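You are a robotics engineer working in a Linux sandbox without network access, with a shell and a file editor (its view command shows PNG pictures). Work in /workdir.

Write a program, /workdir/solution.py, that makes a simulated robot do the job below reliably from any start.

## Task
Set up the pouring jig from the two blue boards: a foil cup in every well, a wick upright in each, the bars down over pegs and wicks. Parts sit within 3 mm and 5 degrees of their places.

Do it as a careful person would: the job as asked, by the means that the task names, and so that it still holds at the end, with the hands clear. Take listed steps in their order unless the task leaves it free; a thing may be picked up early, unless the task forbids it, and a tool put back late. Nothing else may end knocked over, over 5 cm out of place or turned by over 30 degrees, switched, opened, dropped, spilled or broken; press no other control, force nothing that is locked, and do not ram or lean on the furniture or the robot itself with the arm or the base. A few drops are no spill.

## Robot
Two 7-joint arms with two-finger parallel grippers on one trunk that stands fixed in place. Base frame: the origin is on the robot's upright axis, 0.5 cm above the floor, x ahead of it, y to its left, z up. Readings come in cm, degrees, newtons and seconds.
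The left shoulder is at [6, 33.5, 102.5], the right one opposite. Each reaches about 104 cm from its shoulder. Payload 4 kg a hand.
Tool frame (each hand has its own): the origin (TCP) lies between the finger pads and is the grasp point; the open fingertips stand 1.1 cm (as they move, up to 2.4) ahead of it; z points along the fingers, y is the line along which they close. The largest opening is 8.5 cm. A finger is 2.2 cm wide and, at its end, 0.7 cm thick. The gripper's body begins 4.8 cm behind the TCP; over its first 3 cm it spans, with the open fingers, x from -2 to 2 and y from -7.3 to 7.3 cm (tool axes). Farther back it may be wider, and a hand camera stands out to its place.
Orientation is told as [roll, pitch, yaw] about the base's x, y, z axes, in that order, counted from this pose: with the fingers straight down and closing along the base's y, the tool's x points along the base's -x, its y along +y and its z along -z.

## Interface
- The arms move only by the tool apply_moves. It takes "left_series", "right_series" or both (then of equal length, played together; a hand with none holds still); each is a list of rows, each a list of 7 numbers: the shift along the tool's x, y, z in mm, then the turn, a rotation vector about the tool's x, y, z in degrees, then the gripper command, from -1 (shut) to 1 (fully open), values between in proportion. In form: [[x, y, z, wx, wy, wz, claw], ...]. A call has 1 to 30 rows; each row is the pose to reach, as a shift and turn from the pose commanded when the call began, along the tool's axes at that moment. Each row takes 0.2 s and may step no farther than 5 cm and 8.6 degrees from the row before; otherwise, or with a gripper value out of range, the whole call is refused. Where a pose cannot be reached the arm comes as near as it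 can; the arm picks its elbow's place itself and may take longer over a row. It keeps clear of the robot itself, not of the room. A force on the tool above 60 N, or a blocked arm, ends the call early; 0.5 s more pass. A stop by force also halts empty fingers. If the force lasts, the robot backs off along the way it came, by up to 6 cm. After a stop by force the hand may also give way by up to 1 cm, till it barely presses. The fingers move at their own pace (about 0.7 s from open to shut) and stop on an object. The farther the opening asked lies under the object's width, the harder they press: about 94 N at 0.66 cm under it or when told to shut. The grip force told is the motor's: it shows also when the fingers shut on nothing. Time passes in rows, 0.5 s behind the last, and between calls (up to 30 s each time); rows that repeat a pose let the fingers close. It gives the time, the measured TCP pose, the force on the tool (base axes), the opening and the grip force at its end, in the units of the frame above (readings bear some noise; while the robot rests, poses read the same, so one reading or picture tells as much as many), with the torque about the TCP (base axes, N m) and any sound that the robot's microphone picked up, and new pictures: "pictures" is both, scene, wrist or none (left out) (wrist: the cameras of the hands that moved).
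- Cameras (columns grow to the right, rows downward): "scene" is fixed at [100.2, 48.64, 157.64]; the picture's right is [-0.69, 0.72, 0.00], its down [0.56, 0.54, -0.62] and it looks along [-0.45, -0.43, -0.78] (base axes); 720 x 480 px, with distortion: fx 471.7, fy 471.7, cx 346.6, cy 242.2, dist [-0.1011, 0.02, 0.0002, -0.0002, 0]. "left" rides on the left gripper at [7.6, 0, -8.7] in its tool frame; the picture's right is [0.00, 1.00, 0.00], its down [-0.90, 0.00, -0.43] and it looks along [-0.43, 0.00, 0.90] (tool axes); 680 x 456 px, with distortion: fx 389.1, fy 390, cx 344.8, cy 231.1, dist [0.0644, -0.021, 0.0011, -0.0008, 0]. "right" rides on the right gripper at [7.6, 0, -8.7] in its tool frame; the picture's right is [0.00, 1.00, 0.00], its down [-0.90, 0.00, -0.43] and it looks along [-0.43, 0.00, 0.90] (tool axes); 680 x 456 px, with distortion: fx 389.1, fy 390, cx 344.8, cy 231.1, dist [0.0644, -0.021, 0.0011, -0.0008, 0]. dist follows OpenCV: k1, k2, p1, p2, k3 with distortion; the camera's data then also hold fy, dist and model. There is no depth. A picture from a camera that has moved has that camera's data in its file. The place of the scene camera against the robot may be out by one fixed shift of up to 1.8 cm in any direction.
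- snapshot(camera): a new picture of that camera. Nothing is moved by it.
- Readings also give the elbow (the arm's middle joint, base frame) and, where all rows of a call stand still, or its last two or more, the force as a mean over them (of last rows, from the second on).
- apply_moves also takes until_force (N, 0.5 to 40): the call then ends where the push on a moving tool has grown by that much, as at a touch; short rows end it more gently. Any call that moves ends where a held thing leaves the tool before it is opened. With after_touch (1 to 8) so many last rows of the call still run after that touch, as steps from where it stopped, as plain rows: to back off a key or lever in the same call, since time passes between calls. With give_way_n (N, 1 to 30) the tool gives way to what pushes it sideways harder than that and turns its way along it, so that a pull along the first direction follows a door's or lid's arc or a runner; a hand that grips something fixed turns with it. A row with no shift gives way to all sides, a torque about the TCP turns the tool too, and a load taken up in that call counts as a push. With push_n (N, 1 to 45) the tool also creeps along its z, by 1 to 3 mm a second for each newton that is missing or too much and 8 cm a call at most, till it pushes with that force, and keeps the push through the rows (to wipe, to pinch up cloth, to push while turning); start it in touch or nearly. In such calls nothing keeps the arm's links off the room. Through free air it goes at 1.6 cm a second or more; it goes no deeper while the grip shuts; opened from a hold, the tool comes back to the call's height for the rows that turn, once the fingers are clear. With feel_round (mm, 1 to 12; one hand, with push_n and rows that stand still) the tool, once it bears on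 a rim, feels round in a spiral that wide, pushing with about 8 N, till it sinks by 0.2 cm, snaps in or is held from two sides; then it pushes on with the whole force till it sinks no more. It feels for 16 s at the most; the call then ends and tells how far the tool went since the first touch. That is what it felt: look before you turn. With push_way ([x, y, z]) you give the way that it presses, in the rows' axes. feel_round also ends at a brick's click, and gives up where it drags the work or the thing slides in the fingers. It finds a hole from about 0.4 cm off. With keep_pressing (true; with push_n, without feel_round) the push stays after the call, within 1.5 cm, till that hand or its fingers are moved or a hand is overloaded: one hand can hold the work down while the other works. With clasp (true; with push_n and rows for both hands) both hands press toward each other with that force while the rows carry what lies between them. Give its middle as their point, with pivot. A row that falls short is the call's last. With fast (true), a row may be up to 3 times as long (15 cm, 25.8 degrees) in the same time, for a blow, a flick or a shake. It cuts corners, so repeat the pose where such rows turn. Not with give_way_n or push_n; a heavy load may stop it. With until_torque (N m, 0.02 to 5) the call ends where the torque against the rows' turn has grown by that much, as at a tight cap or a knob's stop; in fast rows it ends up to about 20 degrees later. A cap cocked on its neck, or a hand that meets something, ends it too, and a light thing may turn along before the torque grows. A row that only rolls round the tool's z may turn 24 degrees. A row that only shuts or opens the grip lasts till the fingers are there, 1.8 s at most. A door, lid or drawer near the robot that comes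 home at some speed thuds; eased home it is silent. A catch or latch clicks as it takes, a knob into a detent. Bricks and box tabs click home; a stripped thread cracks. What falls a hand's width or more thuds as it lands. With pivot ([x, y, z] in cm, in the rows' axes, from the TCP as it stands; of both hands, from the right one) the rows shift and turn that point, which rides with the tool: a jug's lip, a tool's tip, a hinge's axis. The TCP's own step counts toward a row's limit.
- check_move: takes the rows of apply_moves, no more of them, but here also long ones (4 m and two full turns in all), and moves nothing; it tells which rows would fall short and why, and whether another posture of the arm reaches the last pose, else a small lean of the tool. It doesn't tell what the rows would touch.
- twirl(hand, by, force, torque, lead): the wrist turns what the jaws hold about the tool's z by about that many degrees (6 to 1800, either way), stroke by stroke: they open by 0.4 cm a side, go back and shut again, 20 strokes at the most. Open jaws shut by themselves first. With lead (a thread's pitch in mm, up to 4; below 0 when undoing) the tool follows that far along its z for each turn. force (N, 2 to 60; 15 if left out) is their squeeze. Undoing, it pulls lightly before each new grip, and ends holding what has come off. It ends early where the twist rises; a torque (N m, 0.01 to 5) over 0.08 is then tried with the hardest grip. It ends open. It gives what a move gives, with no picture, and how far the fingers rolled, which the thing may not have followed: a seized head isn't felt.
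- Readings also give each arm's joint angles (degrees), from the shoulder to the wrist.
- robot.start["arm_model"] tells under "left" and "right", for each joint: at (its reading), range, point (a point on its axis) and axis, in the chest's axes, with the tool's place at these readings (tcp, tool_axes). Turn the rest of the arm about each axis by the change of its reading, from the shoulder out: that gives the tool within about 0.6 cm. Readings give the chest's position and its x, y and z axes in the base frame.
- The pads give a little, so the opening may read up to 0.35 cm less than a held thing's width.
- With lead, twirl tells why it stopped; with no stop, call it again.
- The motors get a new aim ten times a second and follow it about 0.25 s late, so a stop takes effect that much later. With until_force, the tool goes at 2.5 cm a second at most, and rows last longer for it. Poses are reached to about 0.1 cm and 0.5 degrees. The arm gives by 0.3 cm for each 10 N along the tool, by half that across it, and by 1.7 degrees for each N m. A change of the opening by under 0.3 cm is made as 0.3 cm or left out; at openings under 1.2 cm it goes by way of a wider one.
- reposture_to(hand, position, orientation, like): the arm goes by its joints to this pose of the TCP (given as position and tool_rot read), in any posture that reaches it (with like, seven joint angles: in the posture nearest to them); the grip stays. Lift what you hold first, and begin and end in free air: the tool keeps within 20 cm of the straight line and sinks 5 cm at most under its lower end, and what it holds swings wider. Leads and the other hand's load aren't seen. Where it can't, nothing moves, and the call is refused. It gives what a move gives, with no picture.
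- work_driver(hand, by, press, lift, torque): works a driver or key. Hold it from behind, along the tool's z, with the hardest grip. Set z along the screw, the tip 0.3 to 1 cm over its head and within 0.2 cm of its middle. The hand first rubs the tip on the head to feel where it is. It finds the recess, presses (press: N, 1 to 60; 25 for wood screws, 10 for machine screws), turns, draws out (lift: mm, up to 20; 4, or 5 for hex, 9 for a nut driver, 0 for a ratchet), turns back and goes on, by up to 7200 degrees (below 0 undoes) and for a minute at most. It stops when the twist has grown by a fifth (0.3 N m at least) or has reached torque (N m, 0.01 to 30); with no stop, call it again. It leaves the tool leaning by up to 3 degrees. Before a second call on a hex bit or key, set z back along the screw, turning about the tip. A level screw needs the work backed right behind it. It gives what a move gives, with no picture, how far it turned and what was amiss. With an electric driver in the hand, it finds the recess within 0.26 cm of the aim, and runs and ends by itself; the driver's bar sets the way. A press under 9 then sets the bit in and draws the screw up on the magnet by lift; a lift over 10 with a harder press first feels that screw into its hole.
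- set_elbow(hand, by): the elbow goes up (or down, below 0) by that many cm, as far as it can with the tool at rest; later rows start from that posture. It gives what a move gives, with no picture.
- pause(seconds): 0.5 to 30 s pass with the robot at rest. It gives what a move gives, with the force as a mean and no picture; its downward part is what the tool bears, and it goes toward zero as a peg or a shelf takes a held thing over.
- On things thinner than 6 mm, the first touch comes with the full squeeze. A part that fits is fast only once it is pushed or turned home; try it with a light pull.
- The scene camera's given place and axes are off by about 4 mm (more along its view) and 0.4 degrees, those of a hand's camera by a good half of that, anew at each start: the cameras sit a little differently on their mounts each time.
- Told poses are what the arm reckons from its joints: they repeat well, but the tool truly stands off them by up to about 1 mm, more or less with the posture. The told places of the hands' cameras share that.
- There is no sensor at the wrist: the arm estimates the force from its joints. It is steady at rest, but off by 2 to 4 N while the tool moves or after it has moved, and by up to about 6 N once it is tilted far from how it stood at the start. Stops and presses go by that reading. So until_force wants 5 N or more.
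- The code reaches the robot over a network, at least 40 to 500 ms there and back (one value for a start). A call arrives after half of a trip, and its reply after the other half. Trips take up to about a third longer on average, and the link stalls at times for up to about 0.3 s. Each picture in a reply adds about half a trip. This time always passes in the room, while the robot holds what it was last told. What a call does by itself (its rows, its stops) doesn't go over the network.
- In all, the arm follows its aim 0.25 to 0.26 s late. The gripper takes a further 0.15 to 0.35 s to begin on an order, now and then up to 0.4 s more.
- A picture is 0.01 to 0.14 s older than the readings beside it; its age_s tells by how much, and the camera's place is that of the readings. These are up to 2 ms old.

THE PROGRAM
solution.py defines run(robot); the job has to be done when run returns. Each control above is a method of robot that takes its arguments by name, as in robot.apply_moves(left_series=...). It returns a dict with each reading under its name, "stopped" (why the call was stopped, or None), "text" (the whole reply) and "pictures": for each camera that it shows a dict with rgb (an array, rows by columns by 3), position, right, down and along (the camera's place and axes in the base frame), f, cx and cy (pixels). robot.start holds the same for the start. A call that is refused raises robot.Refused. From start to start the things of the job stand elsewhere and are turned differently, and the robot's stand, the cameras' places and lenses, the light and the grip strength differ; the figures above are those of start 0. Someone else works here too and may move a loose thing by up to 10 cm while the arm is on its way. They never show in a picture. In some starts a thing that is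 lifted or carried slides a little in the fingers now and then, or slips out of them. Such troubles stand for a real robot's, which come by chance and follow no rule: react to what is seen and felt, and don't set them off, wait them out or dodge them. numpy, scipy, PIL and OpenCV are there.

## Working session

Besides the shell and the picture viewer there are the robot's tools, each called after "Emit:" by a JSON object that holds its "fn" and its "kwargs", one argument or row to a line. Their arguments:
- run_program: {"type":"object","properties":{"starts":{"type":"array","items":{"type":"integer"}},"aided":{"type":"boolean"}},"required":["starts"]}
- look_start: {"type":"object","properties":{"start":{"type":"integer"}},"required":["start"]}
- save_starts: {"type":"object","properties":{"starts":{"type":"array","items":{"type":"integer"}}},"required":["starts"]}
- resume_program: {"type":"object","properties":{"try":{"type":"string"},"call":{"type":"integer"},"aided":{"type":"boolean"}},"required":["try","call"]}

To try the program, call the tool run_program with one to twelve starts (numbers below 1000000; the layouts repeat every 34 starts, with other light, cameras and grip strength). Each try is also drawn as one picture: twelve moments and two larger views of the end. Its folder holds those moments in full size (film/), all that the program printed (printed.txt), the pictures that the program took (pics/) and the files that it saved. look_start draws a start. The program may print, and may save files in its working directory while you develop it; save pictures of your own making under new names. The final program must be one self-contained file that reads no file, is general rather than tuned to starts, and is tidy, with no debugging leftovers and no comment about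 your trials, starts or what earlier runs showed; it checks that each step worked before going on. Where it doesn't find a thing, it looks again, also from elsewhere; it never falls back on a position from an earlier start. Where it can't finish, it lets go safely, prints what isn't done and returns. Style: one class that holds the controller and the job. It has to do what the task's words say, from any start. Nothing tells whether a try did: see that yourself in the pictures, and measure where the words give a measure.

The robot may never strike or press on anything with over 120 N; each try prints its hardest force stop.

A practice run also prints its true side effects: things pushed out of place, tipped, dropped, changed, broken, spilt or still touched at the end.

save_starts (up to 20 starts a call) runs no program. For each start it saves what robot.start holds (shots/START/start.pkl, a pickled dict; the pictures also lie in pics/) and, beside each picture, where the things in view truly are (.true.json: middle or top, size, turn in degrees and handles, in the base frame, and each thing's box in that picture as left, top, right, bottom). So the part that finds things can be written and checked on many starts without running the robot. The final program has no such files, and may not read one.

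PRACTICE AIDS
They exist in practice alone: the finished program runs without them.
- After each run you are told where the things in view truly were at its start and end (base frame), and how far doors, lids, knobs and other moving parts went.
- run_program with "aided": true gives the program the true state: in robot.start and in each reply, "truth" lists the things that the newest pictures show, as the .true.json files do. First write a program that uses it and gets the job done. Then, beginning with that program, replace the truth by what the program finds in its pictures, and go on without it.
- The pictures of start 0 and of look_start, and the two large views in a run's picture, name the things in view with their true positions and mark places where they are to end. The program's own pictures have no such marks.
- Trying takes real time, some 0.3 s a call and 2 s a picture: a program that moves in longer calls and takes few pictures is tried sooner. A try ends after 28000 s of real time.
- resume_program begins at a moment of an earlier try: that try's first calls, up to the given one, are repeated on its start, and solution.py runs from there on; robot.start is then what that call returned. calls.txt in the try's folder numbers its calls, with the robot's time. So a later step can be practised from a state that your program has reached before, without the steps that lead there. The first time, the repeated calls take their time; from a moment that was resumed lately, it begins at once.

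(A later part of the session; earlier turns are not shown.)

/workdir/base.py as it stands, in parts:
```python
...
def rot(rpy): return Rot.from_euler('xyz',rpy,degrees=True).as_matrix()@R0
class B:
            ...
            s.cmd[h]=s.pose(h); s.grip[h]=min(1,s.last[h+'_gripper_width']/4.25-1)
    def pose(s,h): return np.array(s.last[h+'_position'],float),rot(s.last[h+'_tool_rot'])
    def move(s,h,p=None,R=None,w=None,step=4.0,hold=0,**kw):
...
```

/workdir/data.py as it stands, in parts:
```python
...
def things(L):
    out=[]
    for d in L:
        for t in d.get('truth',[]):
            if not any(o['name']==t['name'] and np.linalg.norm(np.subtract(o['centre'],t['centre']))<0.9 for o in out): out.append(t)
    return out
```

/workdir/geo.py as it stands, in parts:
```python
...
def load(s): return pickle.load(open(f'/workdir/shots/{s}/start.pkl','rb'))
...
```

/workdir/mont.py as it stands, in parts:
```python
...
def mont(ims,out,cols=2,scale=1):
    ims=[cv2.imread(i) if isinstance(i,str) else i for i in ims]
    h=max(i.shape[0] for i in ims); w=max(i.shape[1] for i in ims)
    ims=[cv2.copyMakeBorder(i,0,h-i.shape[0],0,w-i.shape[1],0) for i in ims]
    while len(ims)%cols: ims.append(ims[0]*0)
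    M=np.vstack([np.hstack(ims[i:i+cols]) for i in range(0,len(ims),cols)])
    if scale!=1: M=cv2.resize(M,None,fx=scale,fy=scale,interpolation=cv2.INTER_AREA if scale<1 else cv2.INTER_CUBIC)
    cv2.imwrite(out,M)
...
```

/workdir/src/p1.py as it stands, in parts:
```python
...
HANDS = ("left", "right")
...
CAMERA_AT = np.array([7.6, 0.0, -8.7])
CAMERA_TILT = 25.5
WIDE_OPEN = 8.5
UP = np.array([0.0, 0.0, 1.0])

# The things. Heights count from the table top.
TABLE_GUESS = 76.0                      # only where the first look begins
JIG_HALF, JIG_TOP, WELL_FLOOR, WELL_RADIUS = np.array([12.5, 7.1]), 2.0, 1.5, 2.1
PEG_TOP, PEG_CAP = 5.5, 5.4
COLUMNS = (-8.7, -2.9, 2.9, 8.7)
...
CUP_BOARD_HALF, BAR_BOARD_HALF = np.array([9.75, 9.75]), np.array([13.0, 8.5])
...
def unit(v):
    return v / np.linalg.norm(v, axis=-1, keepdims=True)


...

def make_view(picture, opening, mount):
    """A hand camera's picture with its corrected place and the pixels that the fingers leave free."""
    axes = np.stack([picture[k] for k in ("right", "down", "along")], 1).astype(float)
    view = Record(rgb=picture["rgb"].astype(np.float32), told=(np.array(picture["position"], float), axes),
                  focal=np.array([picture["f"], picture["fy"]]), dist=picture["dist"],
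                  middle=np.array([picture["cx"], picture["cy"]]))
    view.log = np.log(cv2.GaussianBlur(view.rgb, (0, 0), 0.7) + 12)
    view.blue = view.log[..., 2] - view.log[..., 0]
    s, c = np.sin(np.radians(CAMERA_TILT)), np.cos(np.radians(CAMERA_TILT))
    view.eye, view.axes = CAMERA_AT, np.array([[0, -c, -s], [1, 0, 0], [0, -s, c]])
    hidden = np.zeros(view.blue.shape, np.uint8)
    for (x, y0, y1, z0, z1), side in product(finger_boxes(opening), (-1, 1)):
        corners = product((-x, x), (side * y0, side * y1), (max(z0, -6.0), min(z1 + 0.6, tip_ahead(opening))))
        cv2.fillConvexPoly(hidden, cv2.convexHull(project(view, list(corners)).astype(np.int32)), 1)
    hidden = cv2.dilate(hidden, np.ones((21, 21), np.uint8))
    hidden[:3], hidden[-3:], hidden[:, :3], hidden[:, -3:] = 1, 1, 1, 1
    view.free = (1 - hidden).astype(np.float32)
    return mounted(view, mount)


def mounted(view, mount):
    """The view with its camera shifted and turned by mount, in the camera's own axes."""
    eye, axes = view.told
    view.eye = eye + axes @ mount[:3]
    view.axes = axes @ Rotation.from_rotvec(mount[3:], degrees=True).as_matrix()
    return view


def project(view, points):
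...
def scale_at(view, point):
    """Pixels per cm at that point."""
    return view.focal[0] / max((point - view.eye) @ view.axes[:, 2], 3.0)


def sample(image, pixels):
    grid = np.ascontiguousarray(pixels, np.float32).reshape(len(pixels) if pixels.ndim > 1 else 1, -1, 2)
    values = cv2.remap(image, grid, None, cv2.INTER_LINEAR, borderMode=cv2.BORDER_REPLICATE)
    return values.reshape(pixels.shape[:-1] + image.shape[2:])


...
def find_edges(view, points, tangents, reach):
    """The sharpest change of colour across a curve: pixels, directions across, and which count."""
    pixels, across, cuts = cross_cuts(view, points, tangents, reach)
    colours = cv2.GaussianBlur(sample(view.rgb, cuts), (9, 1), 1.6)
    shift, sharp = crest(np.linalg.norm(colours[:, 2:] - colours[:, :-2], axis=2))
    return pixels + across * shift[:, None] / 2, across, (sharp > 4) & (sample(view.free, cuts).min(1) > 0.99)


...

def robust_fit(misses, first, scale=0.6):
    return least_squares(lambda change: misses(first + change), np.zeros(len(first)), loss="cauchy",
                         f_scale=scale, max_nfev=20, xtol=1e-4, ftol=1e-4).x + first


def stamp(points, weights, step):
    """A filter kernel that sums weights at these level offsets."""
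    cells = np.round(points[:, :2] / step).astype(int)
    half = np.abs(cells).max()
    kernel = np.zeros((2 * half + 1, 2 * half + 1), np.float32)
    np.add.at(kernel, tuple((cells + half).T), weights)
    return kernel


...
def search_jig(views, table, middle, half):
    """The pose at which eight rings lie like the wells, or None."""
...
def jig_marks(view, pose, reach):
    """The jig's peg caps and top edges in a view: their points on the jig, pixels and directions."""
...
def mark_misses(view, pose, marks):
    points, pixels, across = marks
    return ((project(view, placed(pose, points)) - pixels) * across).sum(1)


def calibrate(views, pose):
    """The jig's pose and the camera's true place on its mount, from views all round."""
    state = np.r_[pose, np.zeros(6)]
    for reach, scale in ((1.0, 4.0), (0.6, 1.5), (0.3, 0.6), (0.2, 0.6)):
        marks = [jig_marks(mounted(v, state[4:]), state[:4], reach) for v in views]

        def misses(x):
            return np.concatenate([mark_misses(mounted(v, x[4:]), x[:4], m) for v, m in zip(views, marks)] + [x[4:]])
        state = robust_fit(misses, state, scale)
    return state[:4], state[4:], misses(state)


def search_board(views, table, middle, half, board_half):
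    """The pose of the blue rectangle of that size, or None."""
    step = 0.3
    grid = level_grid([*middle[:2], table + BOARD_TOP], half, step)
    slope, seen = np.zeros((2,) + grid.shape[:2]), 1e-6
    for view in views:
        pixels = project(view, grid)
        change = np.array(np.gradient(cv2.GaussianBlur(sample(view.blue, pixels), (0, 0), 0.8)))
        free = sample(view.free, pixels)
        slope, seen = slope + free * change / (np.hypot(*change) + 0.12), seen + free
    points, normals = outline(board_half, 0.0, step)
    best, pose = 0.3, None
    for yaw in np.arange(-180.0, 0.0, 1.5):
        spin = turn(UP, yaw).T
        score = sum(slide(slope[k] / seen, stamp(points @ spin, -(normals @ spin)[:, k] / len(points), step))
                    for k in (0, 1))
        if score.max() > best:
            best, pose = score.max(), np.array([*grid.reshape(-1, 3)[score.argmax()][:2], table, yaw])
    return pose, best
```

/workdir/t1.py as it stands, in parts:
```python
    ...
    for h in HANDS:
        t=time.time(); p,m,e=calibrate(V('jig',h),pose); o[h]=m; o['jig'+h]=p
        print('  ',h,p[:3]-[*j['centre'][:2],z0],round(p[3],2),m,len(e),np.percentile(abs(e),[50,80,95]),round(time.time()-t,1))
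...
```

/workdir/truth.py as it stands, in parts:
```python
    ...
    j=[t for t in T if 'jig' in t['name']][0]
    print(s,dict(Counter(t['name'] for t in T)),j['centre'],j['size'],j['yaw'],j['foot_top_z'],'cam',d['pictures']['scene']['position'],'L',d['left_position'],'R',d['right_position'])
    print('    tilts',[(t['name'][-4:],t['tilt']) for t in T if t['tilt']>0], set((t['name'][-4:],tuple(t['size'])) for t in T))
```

View /workdir/v/r3.png

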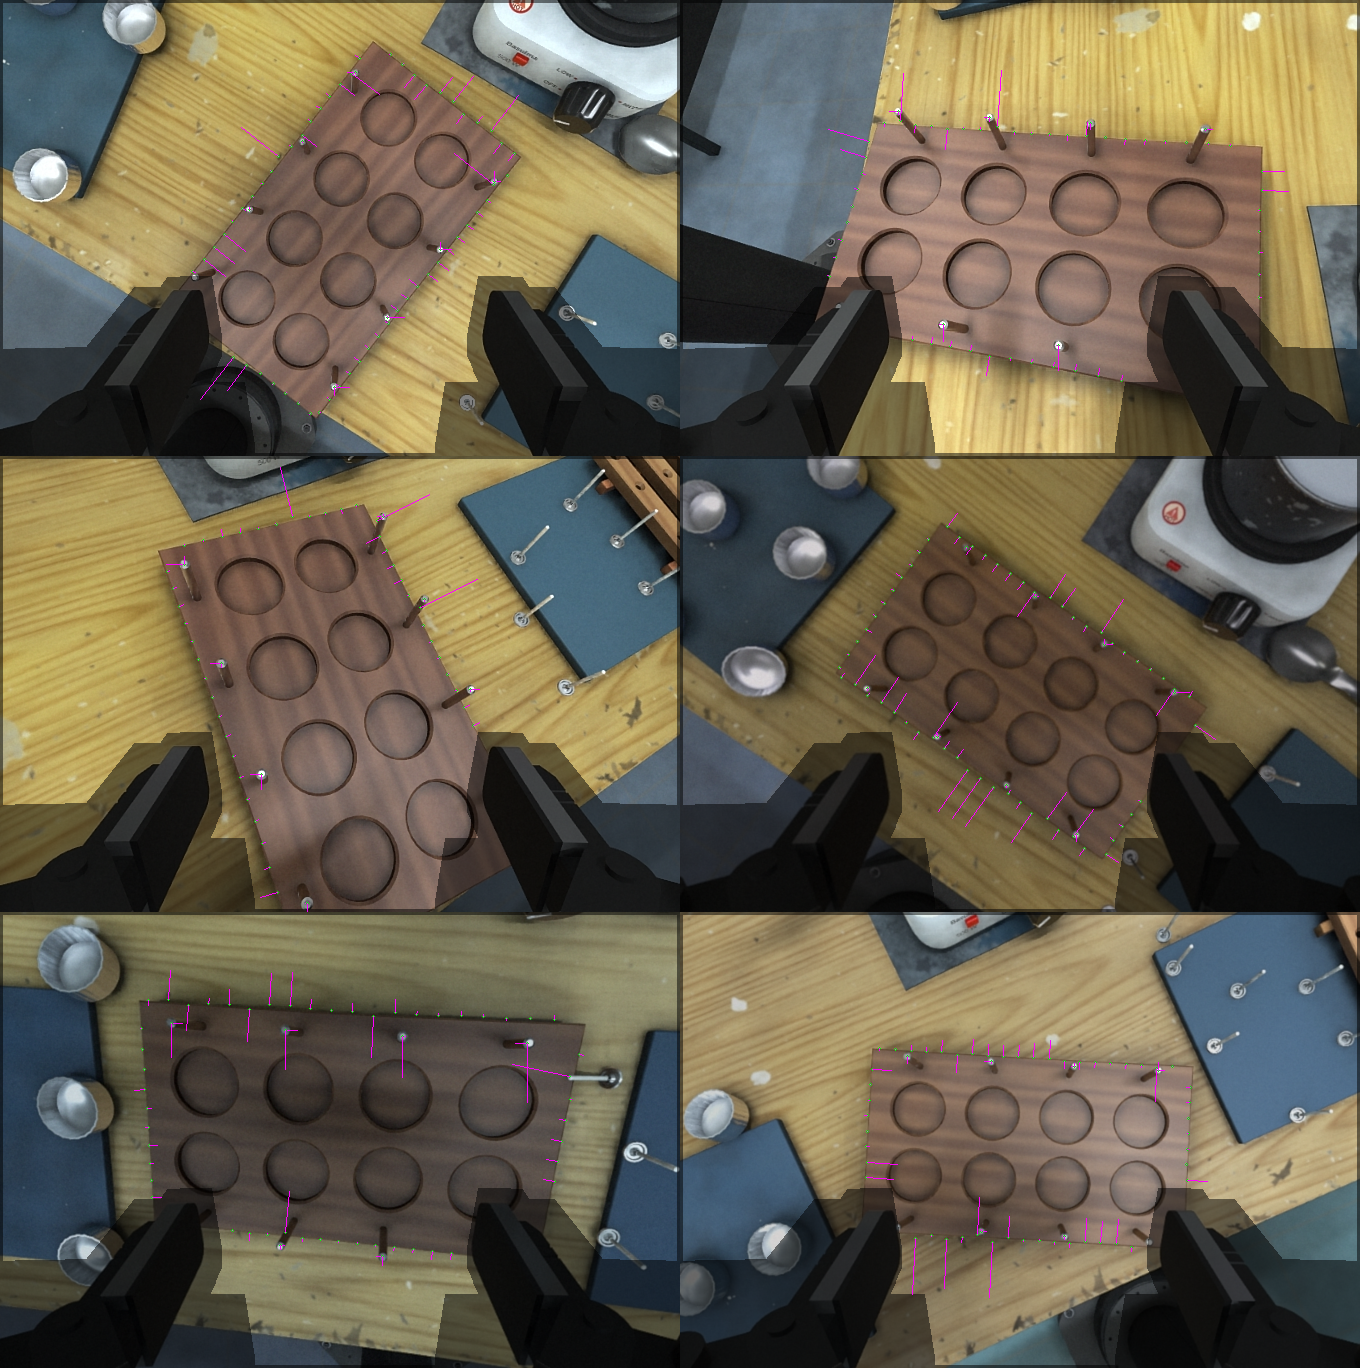

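```bash
cd /workdir; python3 - <<'E'
s=open('src/p1.py').read()
a=s.index('def robust_fit'); b=s.index('def stamp')
s=s[:a]+'''def robust_fit(misses, state, scale=0.6):
    """Gauss-Newton steps in which large misses count less and less."""
    state = np.array(state, float)
    for width in scale * np.array([4.0, 2.5, 1.5, 1.0, 1.0, 1.0]):
        miss = misses(state)
        slopes = np.stack([(misses(state + 1e-3 * step) - miss) / 1e-3 for step in np.eye(len(state))], 1)
        weighed = slopes / (1 + (miss[:, None] / width) ** 2)
        state -= np.linalg.solve(weighed.T @ slopes + 1e-3 * np.eye(len(state)), weighed.T @ miss)
    return state


'''+s[b:]
s=s.replace("PEG_TOP, PEG_CAP = 5.5, 5.4","PEG_TOP, PEG_CAP = 5.5, 5.38").replace("7.1]), 2.0, 1.5, 2.1","7.1]), 1.9, 1.4, 2.1")
open('src/p1.py','w').write(s)
E
python3 t1.py | grep -E "left|right"; cat > t2.py <<'E'
import sys,time; sys.path.insert(0,'src')
from p1 import *; from data import *
np.set_printoptions(precision=2,suppress=True,linewidth=200)
C=pickle.load(open('cal.pkl','rb'))
for s in S:
    L=log(s)
    for h in HANDS:
        D=[d for d in L if d['tag']=='jig' and d['cam']==h]; pose=C[s]['jig'+h]; o=[]
        for d in D:
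            v=make_view(d['pictures'][h],8.5,C[s][h]); p=pose
            for r in (0.5,0.25):
                m=jig_marks(v,p,r); p=robust_fit(lambda x:mark_misses(v,x,m),p)
            o.append('(%3d %3d %3d %3d)'%tuple((p-pose)*[100,100,100,10]))
        print(s,h[0],*o)
E
python3 t2.py
```

```text
   left [-0.12  0.04 -0.12] -82.94 [ 0.16  0.07  0.01 -0.09 -0.01 -0.77] 352 [0.37 1.08 2.5 ] 0.2
   right [-0.08  0.07 -0.02] -83.77 [ 0.22 -0.04 -0.28 -0.07 -0.07  0.05] 338 [0.22 0.59 1.74] 0.2
   left [-0.    0.05 -0.07] -95.67 [-0.09  0.2  -0.08  0.13  0.34  0.26] 357 [0.25 0.61 1.99] 0.2
   right [0.03 0.08 0.06] -95.79 [ 0.09 -0.08 -0.1  -0.19 -0.23  0.11] 349 [0.33 0.68 2.31] 0.2
   left [-0.03  0.04 -0.02] -121.54 [-0.14 -0.11 -0.6   0.39 -0.26  0.2 ] 357 [0.46 1.21 2.44] 0.2
   right [-0.05  0.02  0.09] -122.31 [-0.08 -0.06  0.02  0.02  0.53  0.76] 333 [0.41 1.12 1.99] 0.2
   left [-0.07 -0.08  0.02] -93.02 [-0.12 -0.2  -0.25 -0.21  0.03 -0.05] 355 [0.3  0.69 1.75] 0.2
   right [-0.05 -0.07  0.04] -93.74 [-0.36  0.1   0.12  0.2   0.18  0.73] 343 [0.38 1.02 2.46] 0.2
   left [-0.04  0.03 -0.03] -16.17 [-0.02 -0.04  0.25  0.09 -0.14 -0.01] 339 [0.28 0.59 2.29] 0.2
   right [-0.06 -0.03 -0.03] -16.05 [-0.04  0.08 -0.05  0.2   0.1  -0.05] 358 [0.25 0.55 2.07] 0.2
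   left [ 0.02 -0.01 -0.04] -91.08 [-0.41 -0.05  0.54 -0.1  -0.33 -0.01] 345 [0.29 0.64 1.37] 0.2
   right [-0.06  0.03 -0.06] -92.01 [-0.2   0.11  0.1   0.19  0.28  0.8 ] 341 [0.31 0.69 2.45] 0.2
   left [-0.03  0.02 -0.01] -86.89 [-0.17 -0.01  0.25  0.11  0.1   0.03] 349 [0.24 0.48 1.77] 0.2
   right [ 0.05 -0.   -0.03] -86.92 [ 0.2  -0.49  0.09  0.05  0.06  0.08] 343 [0.3  0.61 2.02] 0.2
   left [-0.18  0.02  0.03] -5.14 [-0.01  0.09 -0.19 -0.18 -0.28 -1.13] 350 [0.52 1.2  2.22] 0.2
   right [-0.04  0.11  0.06] -6.43 [-0.11 -0.12  0.09 -0.1   0.08  0.01] 359 [0.47 1.23 1.93] 0.2
   left [-0.03  0.04  0.02] -91.79 [-0.08  0.01 -0.32  0.03  0.05  0.58] 352 [0.25 0.62 1.95] 0.2
   right [-0.04 -0.01  0.01] -91.69 [-0.22 -0.06 -0.1  -0.03  0.04  0.53] 351 [0.23 0.59 1.91] 0.2
   left [ 0.04 -0.03 -0.02] -87.67 [-0.47  0.01 -0.13 -0.11  0.51  1.14] 347 [0.53 1.18 2.04] 0.2
   right [ 0.05  0.11 -0.02] -87.11 [ 0.08 -0.34 -0.47  0.24  0.18  0.82] 334 [0.48 1.13 2.79] 0.2
35 l ( -1   0   2   0) (  0   5  -6   0) (  4   0   7   3) (  3 -10   1   0) ( -1  -2  -1   0) ( -2   4   0  -1)
35 r ( -1   0   2   0) ( -2  -1   2   0) (  1   0   1   0) (  0   1  -1   0) (  1   0   0   0) (  0  -1   0   0)
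40 l (  0  -1   3   0) (  0   1  -2   0) (  4   3   7   0) ( -1   0   0   0) (  2   2   0   0) (  0  -3  -1   0)
40 r (  1  -3   0   0) (  0  -7   5   0) ( -7   5  -7   1) (  0   0   0   0) (  0   0   1   0) (  1   0   0   0)
45 l (  5   1 -12  -2) ( -1  -6   3   0) ( -6   1  -9   0) (  0   2   3   0) ( -1   0   1   0) (  0   2   0   0)
45 r (  2   0  -1   0) (  0   0  -1   0) ( -4   0  -5   0) ( -3   1   0   0) (  0   0   2   0) (  3   3   4   0)
48 l (  1   2   8   0) (  0   0   0   0) ( -1   0   0   0) (  2   0   2   0) ( -2  -2  -2   0) (  0   0   0   0)
48 r (  3   0   2   0) ( -6   5  -9  -1) ( -9   1  -9   1) ( -2   1  -2   0) (  0  -1  -1   0) (  3   2   1   0)
53 l (  2   1   4   0) (  0   0   0   0) (  0  -1   0   0) ( -1  -2   0   0) (  0   1  -1   0) (  1   0  -2   0)
53 r ( -2   0   8   0) (  0   0   0   0) (  1   0   3   0) (  6 -10 -13   0) (  0   0   0   0) ( -1   1  -4   0)
55 l (  0   0   4   0) (  0   0   2   0) (  1   0   0   0) ( -1   0  -7   0) (  3   0  -2   0) (  0   0   0   0)
55 r (  1  -2   2   0) (  0  -1   2   0) ( -4   3  -1   2) (  0   1   0   0) ( -1   0   0   0) (  1  -2   1   0)
60 l (  1   0   4   0) (  0   0   1   0) ( -4   1  -4   0) (  0   1   0   0) (  0   0  -1   0) (  0   0   0   0)
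60 r (  1  -1   5   0) (  0  -1   0   0) ( -7   0 -11   0) (  0   0  -2   0) (  0  -1   1   0) (  0   1   0   0)
63 l ( -2   0   8   0) (  9   4 -11   0) (  1  -5   6  -2) (  0   0   2   0) (  0   0  -3   1) (  0   3   5   0)
63 r (  2   2   3   0) (  0   2  -7   0) ( -3  -4  -7   0) (  7  -8 -14   0) ( -1   0   2   0) ( -2   0   5   0)
67 l (  1   0   7   0) (  0  -2   0   0) ( -3   2  -2   0) ( -1   0  -2   0) (  0  -1   0   0) (  0   0   0   0)
67 r (  1   1   5   0) (  0   0   0   0) ( -6   1  -9   0) (  0   0   0   0) (  0  -1   1   0) (  0   0   0   0)
47 l ( -3   3 -10  -1) (  0   3   0  -1) ( -1   3  -8   2) (  0  -2  -8   0) ( -2  -3   1  -1) (  0  -2   2   0)
47 r (  0   2  -8   0) (  1  -1   0   0) (  0   1   0   0) (  4  -5  -4   0) ( -5   1   0   0) (  0   1   0   1)
```

```bash
cd /workdir; sed -i "s/calibrate(V('jig',h),pose)/calibrate(V('jig',h)+V('over',h)+V('cups',h)+V('wicks',h)[:2],pose)/" t1.py; python3 t1.py | grep -E "left|right|^[0-9]" | cut -c1-120
```

```text
35 [67.0, 17.7] 75.9 -84.0 [ 66.88  17.84  76.   -84.  ] 0.8 1.2
   left [-0.12  0.04 -0.13] -83.3 [ 0.13  0.1   0.01 -0.03  0.08 -0.45] 464 [0.4  1.   2.32] 0.3
   right [-0.09  0.07 -0.02] -83.7 [ 0.23 -0.03 -0.29 -0.06 -0.09 -0.02] 404 [0.23 0.59 2.21] 0.3
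40 [65.1, -1.4] 75.5 -96.0 [ 65.28  -0.72  76.   -96.  ] 0.81 1.2
   left [ 0.    0.06 -0.07] -95.61 [-0.07  0.19 -0.08  0.1   0.29  0.21] 471 [0.23 0.56 2.01] 0.3
   right [0.03 0.08 0.06] -95.61 [ 0.14 -0.06 -0.1  -0.14 -0.33 -0.06] 448 [0.3  0.63 2.32] 0.2
45 [55.8, 7.0] 76.4 59.0 [  58.72   12.72   76.   -121.5 ] 0.55 1.2
   left [-0.03  0.04 -0.03] -121.43 [-0.16 -0.1  -0.58  0.4  -0.22  0.09] 425 [0.51 1.21 2.03] 0.3
   right [-0.06  0.03  0.11] -121.6 [-0.03 -0.12 -0.   -0.1   0.38  0.04] 367 [0.43 1.27 2.09] 0.2
48 [61.9, 1.0] 76.5 -93.0 [ 61.92   0.88  76.   -93.  ] 0.79 1.3
   left [-0.06 -0.08  0.04] -92.73 [-0.08 -0.21 -0.26 -0.22 -0.07 -0.33] 470 [0.31 0.75 1.75] 0.3
   right [-0.07 -0.07  0.01] -92.69 [-0.28  0.07  0.15  0.07 -0.04 -0.31] 430 [0.44 1.14 2.79] 0.2
53 [68.3, -14.5] 76.0 164.0 [ 68.   -14.48  76.   -16.5 ] 0.8 1.1
   left [-0.04  0.03 -0.03] -16.11 [-0.03 -0.03  0.25  0.11 -0.12 -0.07] 391 [0.28 0.56 2.12] 0.3
   right [-0.06 -0.03 -0.02] -16.23 [-0.07  0.09 -0.06  0.22  0.18  0.12] 446 [0.24 0.58 1.98] 0.2
55 [64.1, 5.9] 75.5 89.0 [ 64.     5.52  76.   -90.  ] 0.79 1.2
   left [ 0.02 -0.01 -0.05] -91.35 [-0.4  -0.04  0.55 -0.06 -0.34  0.24] 436 [0.3  0.62 1.34] 0.3
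   right [-0.08  0.03 -0.06] -91.26 [-0.13  0.1   0.1   0.15  0.1   0.06] 410 [0.3  0.75 2.48] 0.2
60 [69.4, 7.7] 75.7 -87.0 [ 69.12   7.76  76.   -87.  ] 0.82 1.1
   left [-0.03  0.02 -0.02] -86.63 [-0.17 -0.02  0.26  0.08  0.08 -0.21] 476 [0.27 0.54 1.88] 0.3
   right [ 0.05 -0.   -0.02] -86.67 [ 0.21 -0.54  0.08 -0.04  0.02 -0.18] 412 [0.3  0.63 1.98] 0.2
63 [59.4, -0.4] 76.2 -6.0 [59.36 -0.24 76.   -7.5 ] 0.56 1.2
   left [-0.19  0.01  0.  ] -6.24 [-0.04  0.12 -0.16 -0.13 -0.15 -0.1 ] 408 [0.5  1.3  2.23] 0.3
   right [-0.05  0.12  0.08] -6.31 [-0.12 -0.12  0.07 -0.12  0.1  -0.13] 436 [0.43 1.04 1.78] 0.2
67 [68.8, -2.8] 75.6 -91.0 [ 68.64  -2.48  76.   -91.5 ] 0.81 1.2
   left [-0.03  0.04  0.02] -91.26 [-0.09  0.01 -0.33  0.03  0.05  0.06] 471 [0.3  0.63 1.97] 0.3
   right [-0.05 -0.01  0.01] -91.29 [-0.22 -0.05 -0.11 -0.01  0.01  0.14] 465 [0.25 0.67 1.84] 0.2
47 [70.6, 18.4] 75.4 -86.0 [ 70.72  18.32  76.   -87.  ] 0.84 1.2
   left [ 0.04  0.01 -0.02] -86.3 [-0.51 -0.07 -0.15 -0.33  0.52 -0.19] 450 [0.6  1.28 2.17] 0.3
   right [ 0.05  0.1  -0.06] -86.18 [ 0.19 -0.34 -0.43  0.22 -0.1  -0.07] 392 [0.46 1.12 2.53] 0.3
```

```bash
cd /workdir; cat > t2.py <<'E'
import sys,time; sys.path.insert(0,'src')
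from p1 import *; from data import *; from mont import mont
np.set_printoptions(precision=2,suppress=True,linewidth=200)
C=pickle.load(open('cal.pkl','rb')); ims=[]
for s in (35,48,63,60):
    L=log(s)
    for h in HANDS[:1]:
        Vs=[make_view(d['pictures'][h],8.5,C[s][h]) for d in L if d['cam']==h][:7]
        I=np.mean([v.rgb for v in Vs],0); v=Vs[0]; P,R=[d for d in L if d['cam']==h][0]['pose']
        I=(255*(I/255)**0.6)[260:456,110:580,::-1].astype(np.uint8); I=cv2.resize(I,None,fx=3,fy=3,interpolation=cv2.INTER_CUBIC)
        for q in product((-1.1,1.1),(-4.25,4.25,-4.95,4.95),(0.73,-2.65)):
            cv2.circle(I,tuple(((project(v,P+R@q)-[110,260]+0.5)*3).astype(int).tolist()),3,(0,0,255),-1)
        ims.append(np.hstack([I[:,:400],I[:,-400:]]))
mont(ims,'v/r3.png',2)
E
python3 t2.py
```

```text
(no output)
```

View /workdir/v/r3.png

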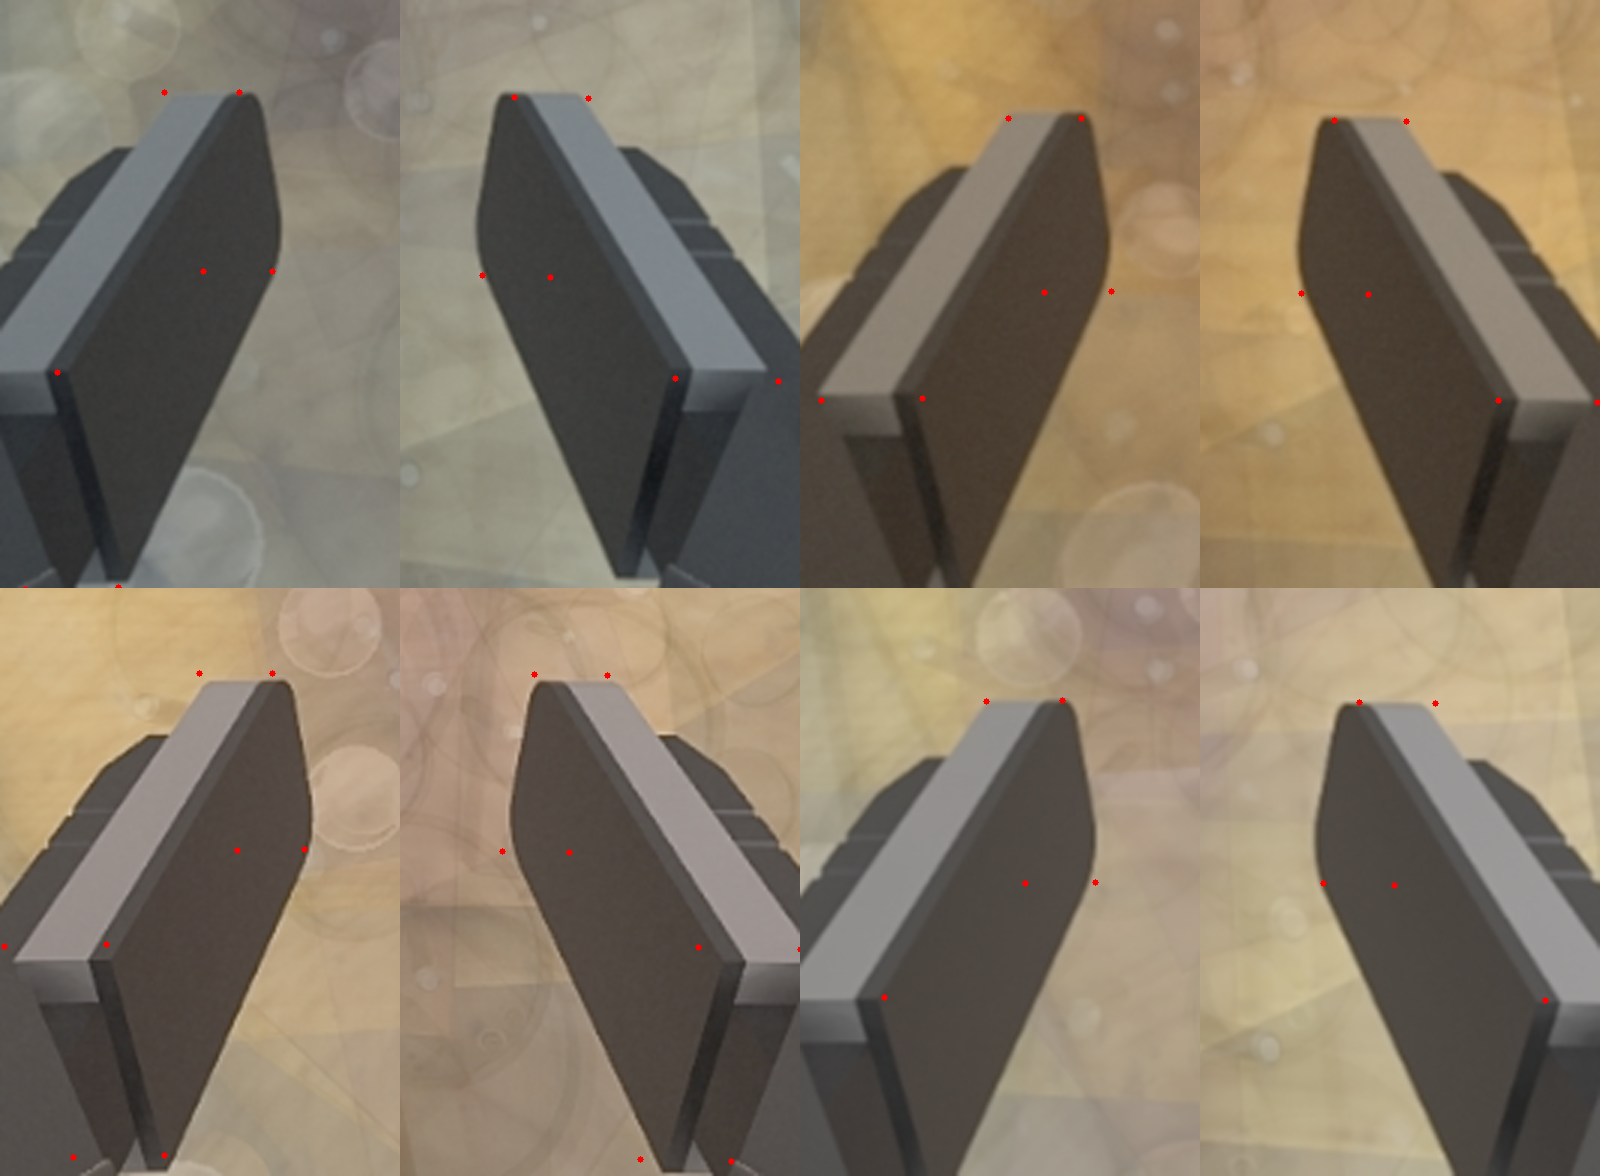

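```bash
cd /workdir; cat > t2.py <<'E'
import sys,time; sys.path.insert(0,'src')
from p1 import *; from data import *; from geo import load; from base import rot
np.set_printoptions(precision=3,suppress=True,linewidth=200)
C=pickle.load(open('cal.pkl','rb')); TM={}
for h in HANDS:
    e=[];a=[]
    for s in range(34):
        d=load(s); p=d['pictures'][h]; R=rot(d[h+'_tool_rot']); e.append(R.T@(p['position']-np.array(d[h+'_position']))); a.append(R.T@np.stack([p[k] for k in ('right','down','along')],1))
    TM[h]=(np.mean(e,0),np.mean(a,0)); print(TM[h][0],np.std(e,0),TM[h][1].T.ravel(),np.std(a,0).max())
pickle.dump(TM,open('tm.pkl','wb'))
ED=[((1.1,4.9,-2.4),(1.1,4.9,-0.8),(0,1,0)),((1.1,4.4,-2.4),(1.1,4.4,0.3),(0,1,0)),((-1.1,4.25,-2.4),(-1.1,4.25,0.2),(0,1,0)),((-0.4,4.25,1.1),(0.4,4.25,1.1),(0,0,1)),((1.0,4.38,0.88),(1.0,4.75,0.88),(0,0,1)),((0.82,4.5,-2.65),(0.82,4.8,-2.65),(1,0,0))]
N=6
def model(o):
    P=[];T=[]
    for (a,b,n),k in zip(ED,o):
        for sd in (1,-1):
            m=np.array([1,sd,1]); P.append((np.linspace(a,b,N)+k*np.array(n))*m); T.append(np.tile(unit(np.subtract(b,a)*m),(N,1)))
    return np.vstack(P),np.vstack(T)
F=[]
for s in S:
    L=log(s)
    for h in HANDS:
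        Vs=[make_view(d['pictures'][h],8.5,C[s][h]) for d in L if d['cam']==h][:7]
        v=Record(**vars(Vs[0])); v.rgb=np.mean([u.rgb for u in Vs],0); v.told=TM[h]; v.free=np.ones_like(v.free); v.log=v.blue=None; F.append((v,C[s][h].copy(),C[s][h].copy()))
o=np.zeros(6)
for it in range(4):
    P,T=model(o); M=[find_edges(mounted(v,m),P,T,0.12 if it<2 else 0.04) for v,m0,m in F]
    def f(x):
        P,_=model(x[:6]); r=[]
        for k,((v,m0,m),(px,ac,g)) in enumerate(zip(F,M)):
            d=x[6+4*k:10+4*k]; r+=[(((project(mounted(v,m0+[*d[:3],0,0,d[3]]),P)-px)*ac).sum(1))[g],d*3]
        return np.concatenate(r)
    x=robust_fit(f,np.r_[o,np.concatenate([(m-m0)[[0,1,2,5]] for v,m0,m in F])]); o=x[:6]; D=x[6:].reshape(-1,4)
    for (v,m0,m),d in zip(F,D): m[:]=m0+[*d[:3],0,0,d[3]]
    print(o,np.percentile(abs(f(x)),[50,80,95]),D.mean(0),D.std(0))
print(D)
E
python3 t2.py
```

```text
[ 7.623  0.069 -8.7  ] [0.016 0.014 0.017] [ 0.     1.    -0.    -0.903  0.    -0.43  -0.43   0.     0.903] 0.0010703687983725744
[ 7.429  0.003 -8.794] [0.015 0.017 0.013] [ 0.     1.    -0.    -0.903  0.    -0.43  -0.43   0.     0.903] 0.0011523201640227562
[ 0.012  0.005  0.011 -0.033 -0.011 -0.12 ] [0.094 0.236 4.77 ] [ 0.002  0.015 -0.013  0.012] [0.035 0.035 0.065 0.142]
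[ 0.008  0.001  0.008 -0.044 -0.03  -0.143] [0.087 0.206 1.124] [ 0.002  0.026 -0.02   0.006] [0.037 0.036 0.069 0.136]
[ 0.009  0.002  0.008 -0.041 -0.025 -0.138] [0.09  0.195 0.494] [ 0.002  0.023 -0.017  0.007] [0.037 0.036 0.069 0.136]
[ 0.009  0.001  0.008 -0.042 -0.027 -0.139] [0.089 0.195 0.48 ] [ 0.002  0.024 -0.018  0.008] [0.037 0.036 0.069 0.136]
[[ 0.001  0.019 -0.12   0.476]
 [ 0.025  0.02   0.026 -0.006]
 [-0.024  0.024 -0.09  -0.127]
 [-0.015  0.013 -0.027 -0.066]
 [-0.018  0.017  0.044 -0.028]
 [ 0.016  0.07   0.058 -0.148]
 [-0.025  0.057  0.036  0.068]
 [ 0.023 -0.073 -0.077  0.182]
 [-0.003  0.024 -0.057  0.02 ]
 [ 0.003 -0.004 -0.05  -0.072]
 [ 0.004  0.09  -0.076 -0.098]
 [ 0.003 -0.023 -0.083 -0.113]
 [ 0.019  0.013 -0.018  0.019]
 [-0.022  0.064 -0.108  0.084]
 [-0.118 -0.016  0.117  0.107]
 [ 0.056  0.062  0.088 -0.071]
 [ 0.015  0.004 -0.015  0.034]
 [ 0.001  0.025 -0.024  0.023]
 [ 0.082  0.044  0.09  -0.082]
 [ 0.008  0.047 -0.066 -0.049]]
```

```bash
cd /workdir; cat > t2.py <<'E'
import sys,time; sys.path.insert(0,'src')
from p1 import *; from data import *; from mont import mont
C=pickle.load(open('cal.pkl','rb')); ims=[]
for s in (35,48,47,60,40,55):
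    L=log(s); T=[t for t in L[0]['truth'] if 'cup' in t['name']]; h='left'
    Vs=[make_view(d['pictures'][h],8.5,C[s][h]) for d in L if d['tag'] in('cups','cup')]
    for k,t in ((3,T[0]),(0,T[0]),(1,T[0]),(4,T[1]),(0,T[1]),(1,T[1]),(2,T[4])):
        v=Vs[k]; c=np.array(t['centre']); r=3*scale_at(v,c); g=np.linspace(-r,r,200)
        ims.append(sample(v.rgb,np.stack(np.meshgrid(g,g),-1)+project(v,c))[...,::-1].astype(np.uint8))
mont(ims,'v/r3.png',7)
E
python3 t2.py
```

```text
(no output)
```

View /workdir/v/r3.png

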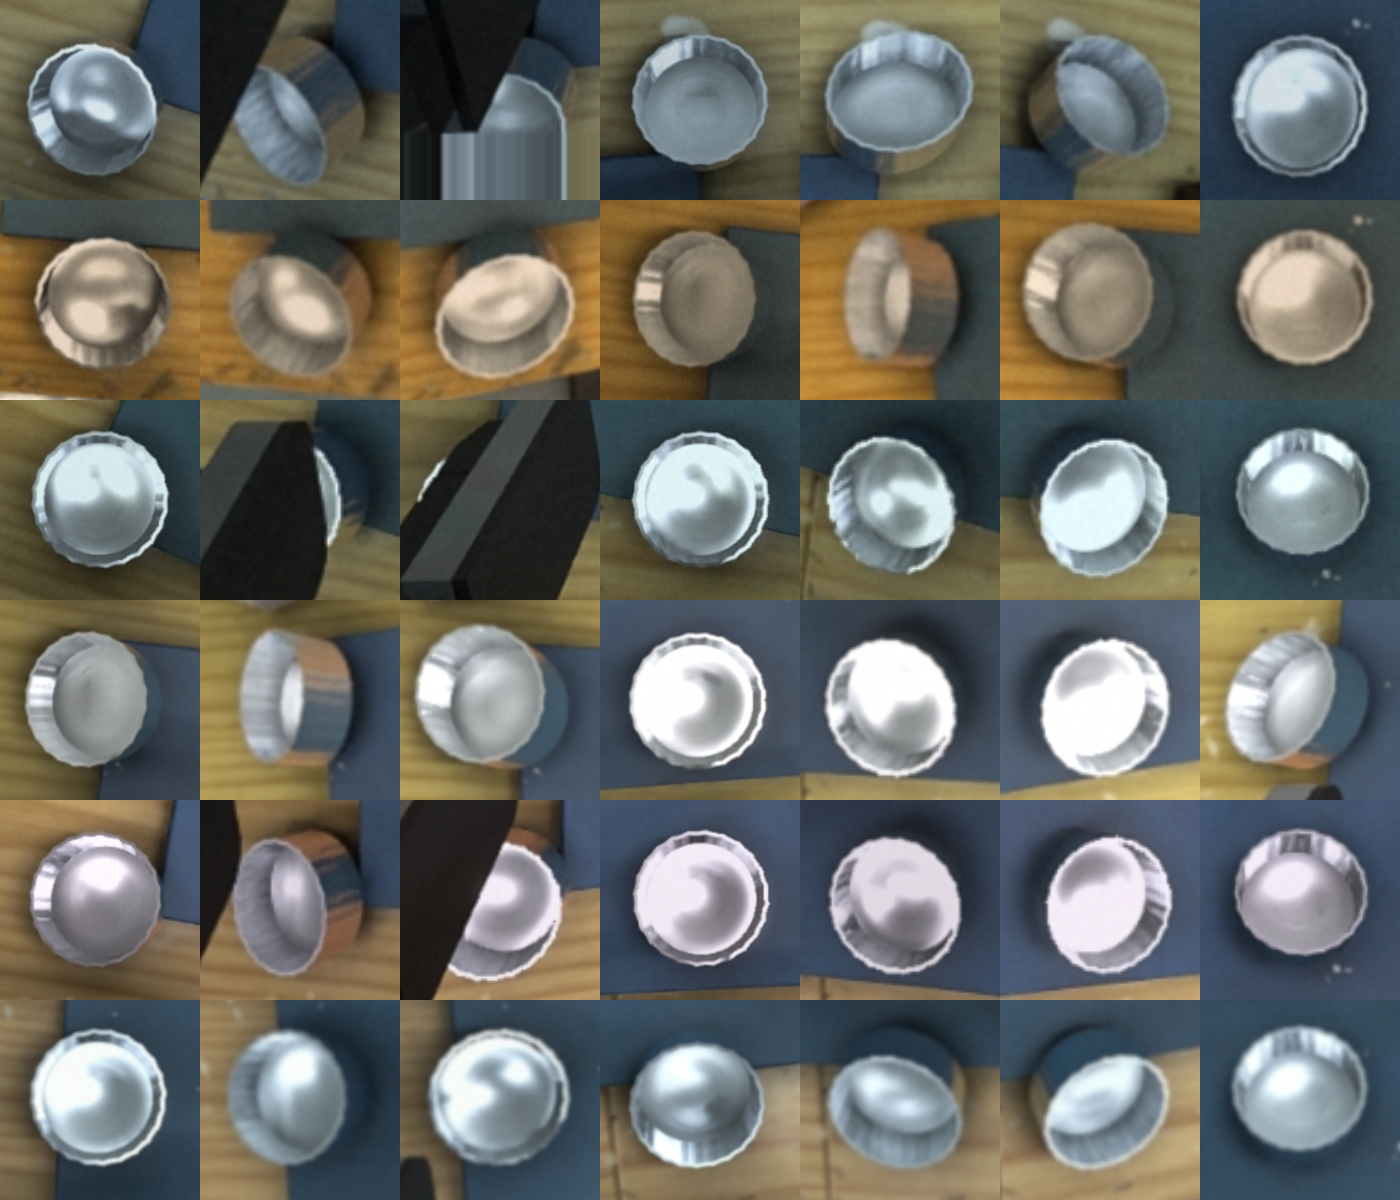

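```bash
cd /workdir; python3 - <<'E'
s=open('src/p1.py').read()
s=s.replace('''UP = np.array([0.0, 0.0, 1.0])
''','''UP = np.array([0.0, 0.0, 1.0])
PAD_EDGES = np.array([                  # edges of an open finger that its camera sees, in the tool frame
    [(1.1, 4.91, -2.4), (1.1, 4.91, -0.8)], [(1.1, 4.4, -2.4), (1.1, 4.4, 0.3)],
    [(-1.1, 4.26, -2.4), (-1.1, 4.26, 0.2)], [(-0.4, 4.25, 1.06), (0.4, 4.25, 1.06)],
    [(1.0, 4.38, 0.85), (1.0, 4.75, 0.85)], [(0.68, 4.5, -2.65), (0.68, 4.8, -2.65)]])
''')
s=s.replace("def make_view(picture, opening, mount):","def make_view(picture, opening, camera):")
s=s.replace("    return mounted(view, mount)\n","    return mounted(view, camera.mount)\n")
s=s.replace('''    s, c = np.sin(np.radians(CAMERA_TILT)), np.cos(np.radians(CAMERA_TILT))
    view.eye, view.axes = CAMERA_AT, np.array([[0, -c, -s], [1, 0, 0], [0, -s, c]])
''','''    view.pale = (view.log[..., 0] + view.log[..., 2]) / 2 - np.abs(view.blue - camera.grey)
    on_tool = mounted(Record(**{**vars(view), "told": camera.told}), camera.mount)
''')
s=s.replace("project(view, list(corners))","project(on_tool, list(corners))").replace("np.ones((21, 21), np.uint8)","np.ones((15, 15), np.uint8)")
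a=s.index('def calibrate'); b=s.index('def search_board')
s=s[:a]+'''def calibrate(views, pose, camera):
    """Sets the camera's true place and its grey from its finger pads and views all round the jig.

    Gives the jig's pose, or None where the views do not agree on one.
    """
    pads = Record(**{**vars(views[0]), "told": camera.told, "free": np.ones_like(views[0].free),
                     "rgb": np.mean([v.rgb for v in views], 0)})
    ends = np.concatenate([PAD_EDGES, PAD_EDGES * [1, -1, 1]])
    points = np.linspace(ends[:, 0], ends[:, 1], 6).reshape(-1, 3)
    tangents = np.tile(unit(ends[:, 1] - ends[:, 0]), (6, 1))
    state = np.r_[pose, camera.mount]
    for reach, scale, pad_weight in ((1.0, 4.0, 0), (0.6, 1.5, 0), (0.3, 0.6, 0), (0.3, 1.0, 4), (0.2, 0.6, 4)):
        marks = [jig_marks(mounted(v, state[4:]), state[:4], reach) for v in views]
        pixels, across, good = find_edges(mounted(pads, state[4:]), points, tangents, reach / 2.5)

        def misses(x):
            on_jig = [mark_misses(mounted(v, x[4:]), x[:4], m) for v, m in zip(views, marks)]
            on_pads = ((project(mounted(pads, x[4:]), points) - pixels) * across).sum(1)[good]
            return np.concatenate(on_jig + [on_pads] * pad_weight + [x[4:]])
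        state = robust_fit(misses, state, scale)
    if sum((np.abs(mark_misses(mounted(v, state[4:]), state[:4], m)) < 1.5).sum() > 25
           for v, m in zip(views, marks)) < len(views) - 1:
        return None
    camera.mount = state[4:]
    face = list(product([1.1], (-4.65, 4.65), np.linspace(-2.3, 0.0, 8)))
    red, _, blue = np.log(sample(pads.rgb, project(mounted(pads, camera.mount), face)).mean(0) + 12)
    camera.grey = blue - red
    return state[:4]


'''+s[b:]
open('src/p1.py','w').write(s)
E
cat > t1.py <<'E'
import sys,time; sys.path.insert(0,'src')
from p1 import *; from data import *; from mont import mont
np.set_printoptions(precision=2,suppress=True,linewidth=200)
out={}; TM=pickle.load(open('tm.pkl','rb')); ims=[]
for s in S:
    L=log(s); T=things(L); j=[t for t in T if 'jig' in t['name']][0]; z0=j['foot_top_z'][0]
    cam={h:Record(told=TM[h],mount=np.zeros(6),grey=0.0) for h in HANDS}
    V=lambda tag,h:[make_view(d['pictures'][d['cam']],8.5,cam[d['cam']]) for d in L if d['tag']==tag and d['cam'] in h]
    pose,sc=search_jig(V('jig',['left'])[:1],76,j['centre'],(24,24)); o=dict(cam)
    for h in HANDS:
        p=calibrate(V('jig',h)+(V('cups',h)[:1]+V('wicks',h)[1:2]),pose,cam[h]); o['jig'+h]=p
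        print(s,h,p[:3]-[*j['centre'][:2],z0],round(p[3],2),cam[h].mount,round(cam[h].grey,2),end=' ')
        if h=='left':
            v=V('cups',h)[2]; print([round(float(sample(cv2.blur(v.blue,(15,15)),project(v,np.add(t['centre'],[0,0,.8])))),2) for t in T if 'cup' in t['name']],end='')
        print()
    o['boards']=[search_board(V('over',HANDS),p[2],[64,0],(32,66),b)[0] for b in (CUP_BOARD_HALF,BAR_BOARD_HALF)]
    out[s]=o
    if s in (35,48,60):
        for v in (V('cups','left')[2],V('wicks','right')[1]): ims.append(cv2.cvtColor(np.clip((v.pale-3)*100,0,255).astype(np.uint8),cv2.COLOR_GRAY2BGR))
pickle.dump(out,open('cal.pkl','wb')); mont(ims,'v/r3.png',2)
E
python3 t1.py
```

```text
35 left [-0.13  0.03 -0.06] -83.68 [ 0.11  0.12 -0.11  0.01  0.14 -0.03] 0.12 [0.08, 0.2, 0.09, 0.2, 0.12, 0.11, 0.2, 0.21]
35 right [-0.08  0.06 -0.04] -83.67 [ 0.26 -0.01 -0.27 -0.01 -0.13 -0.05] 0.17 
40 left [-0.    0.05 -0.01] -95.48 [-0.12  0.23 -0.17  0.19  0.37  0.05] -0.04 [-0.08, 0.02, -0.01, 0.06, 0.02, 0.02, 0.06, 0.04]
40 right [0.02 0.08 0.08] -95.57 [ 0.12 -0.04 -0.13 -0.1  -0.32 -0.1 ] 0.0 
45 left [-0.03  0.05 -0.06] -121.38 [-0.18 -0.08 -0.54  0.45 -0.2   0.05] 0.07 [0.06, 0.06, 0.0, 0.11, 0.03, 0.02, 0.07, 0.1]
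45 right [-0.06  0.01  0.07] -121.43 [-0.01 -0.03  0.05  0.06  0.36 -0.11] 0.07 
48 left [-0.08 -0.07  0.01] -92.77 [-0.13 -0.13 -0.24 -0.09  0.05 -0.29] -0.28 [-0.2, -0.19, -0.25, -0.2, -0.19, -0.19, -0.2, -0.19]Traceback (most recent call last):
  File "/workdir/t1.py", line 12, in <module>
    print(s,h,p[:3]-[*j['centre'][:2],z0],round(p[3],2),cam[h].mount,round(cam[h].grey,2),end=' ')
              ~^^^^
TypeError: 'NoneType' object is not subscriptable
```

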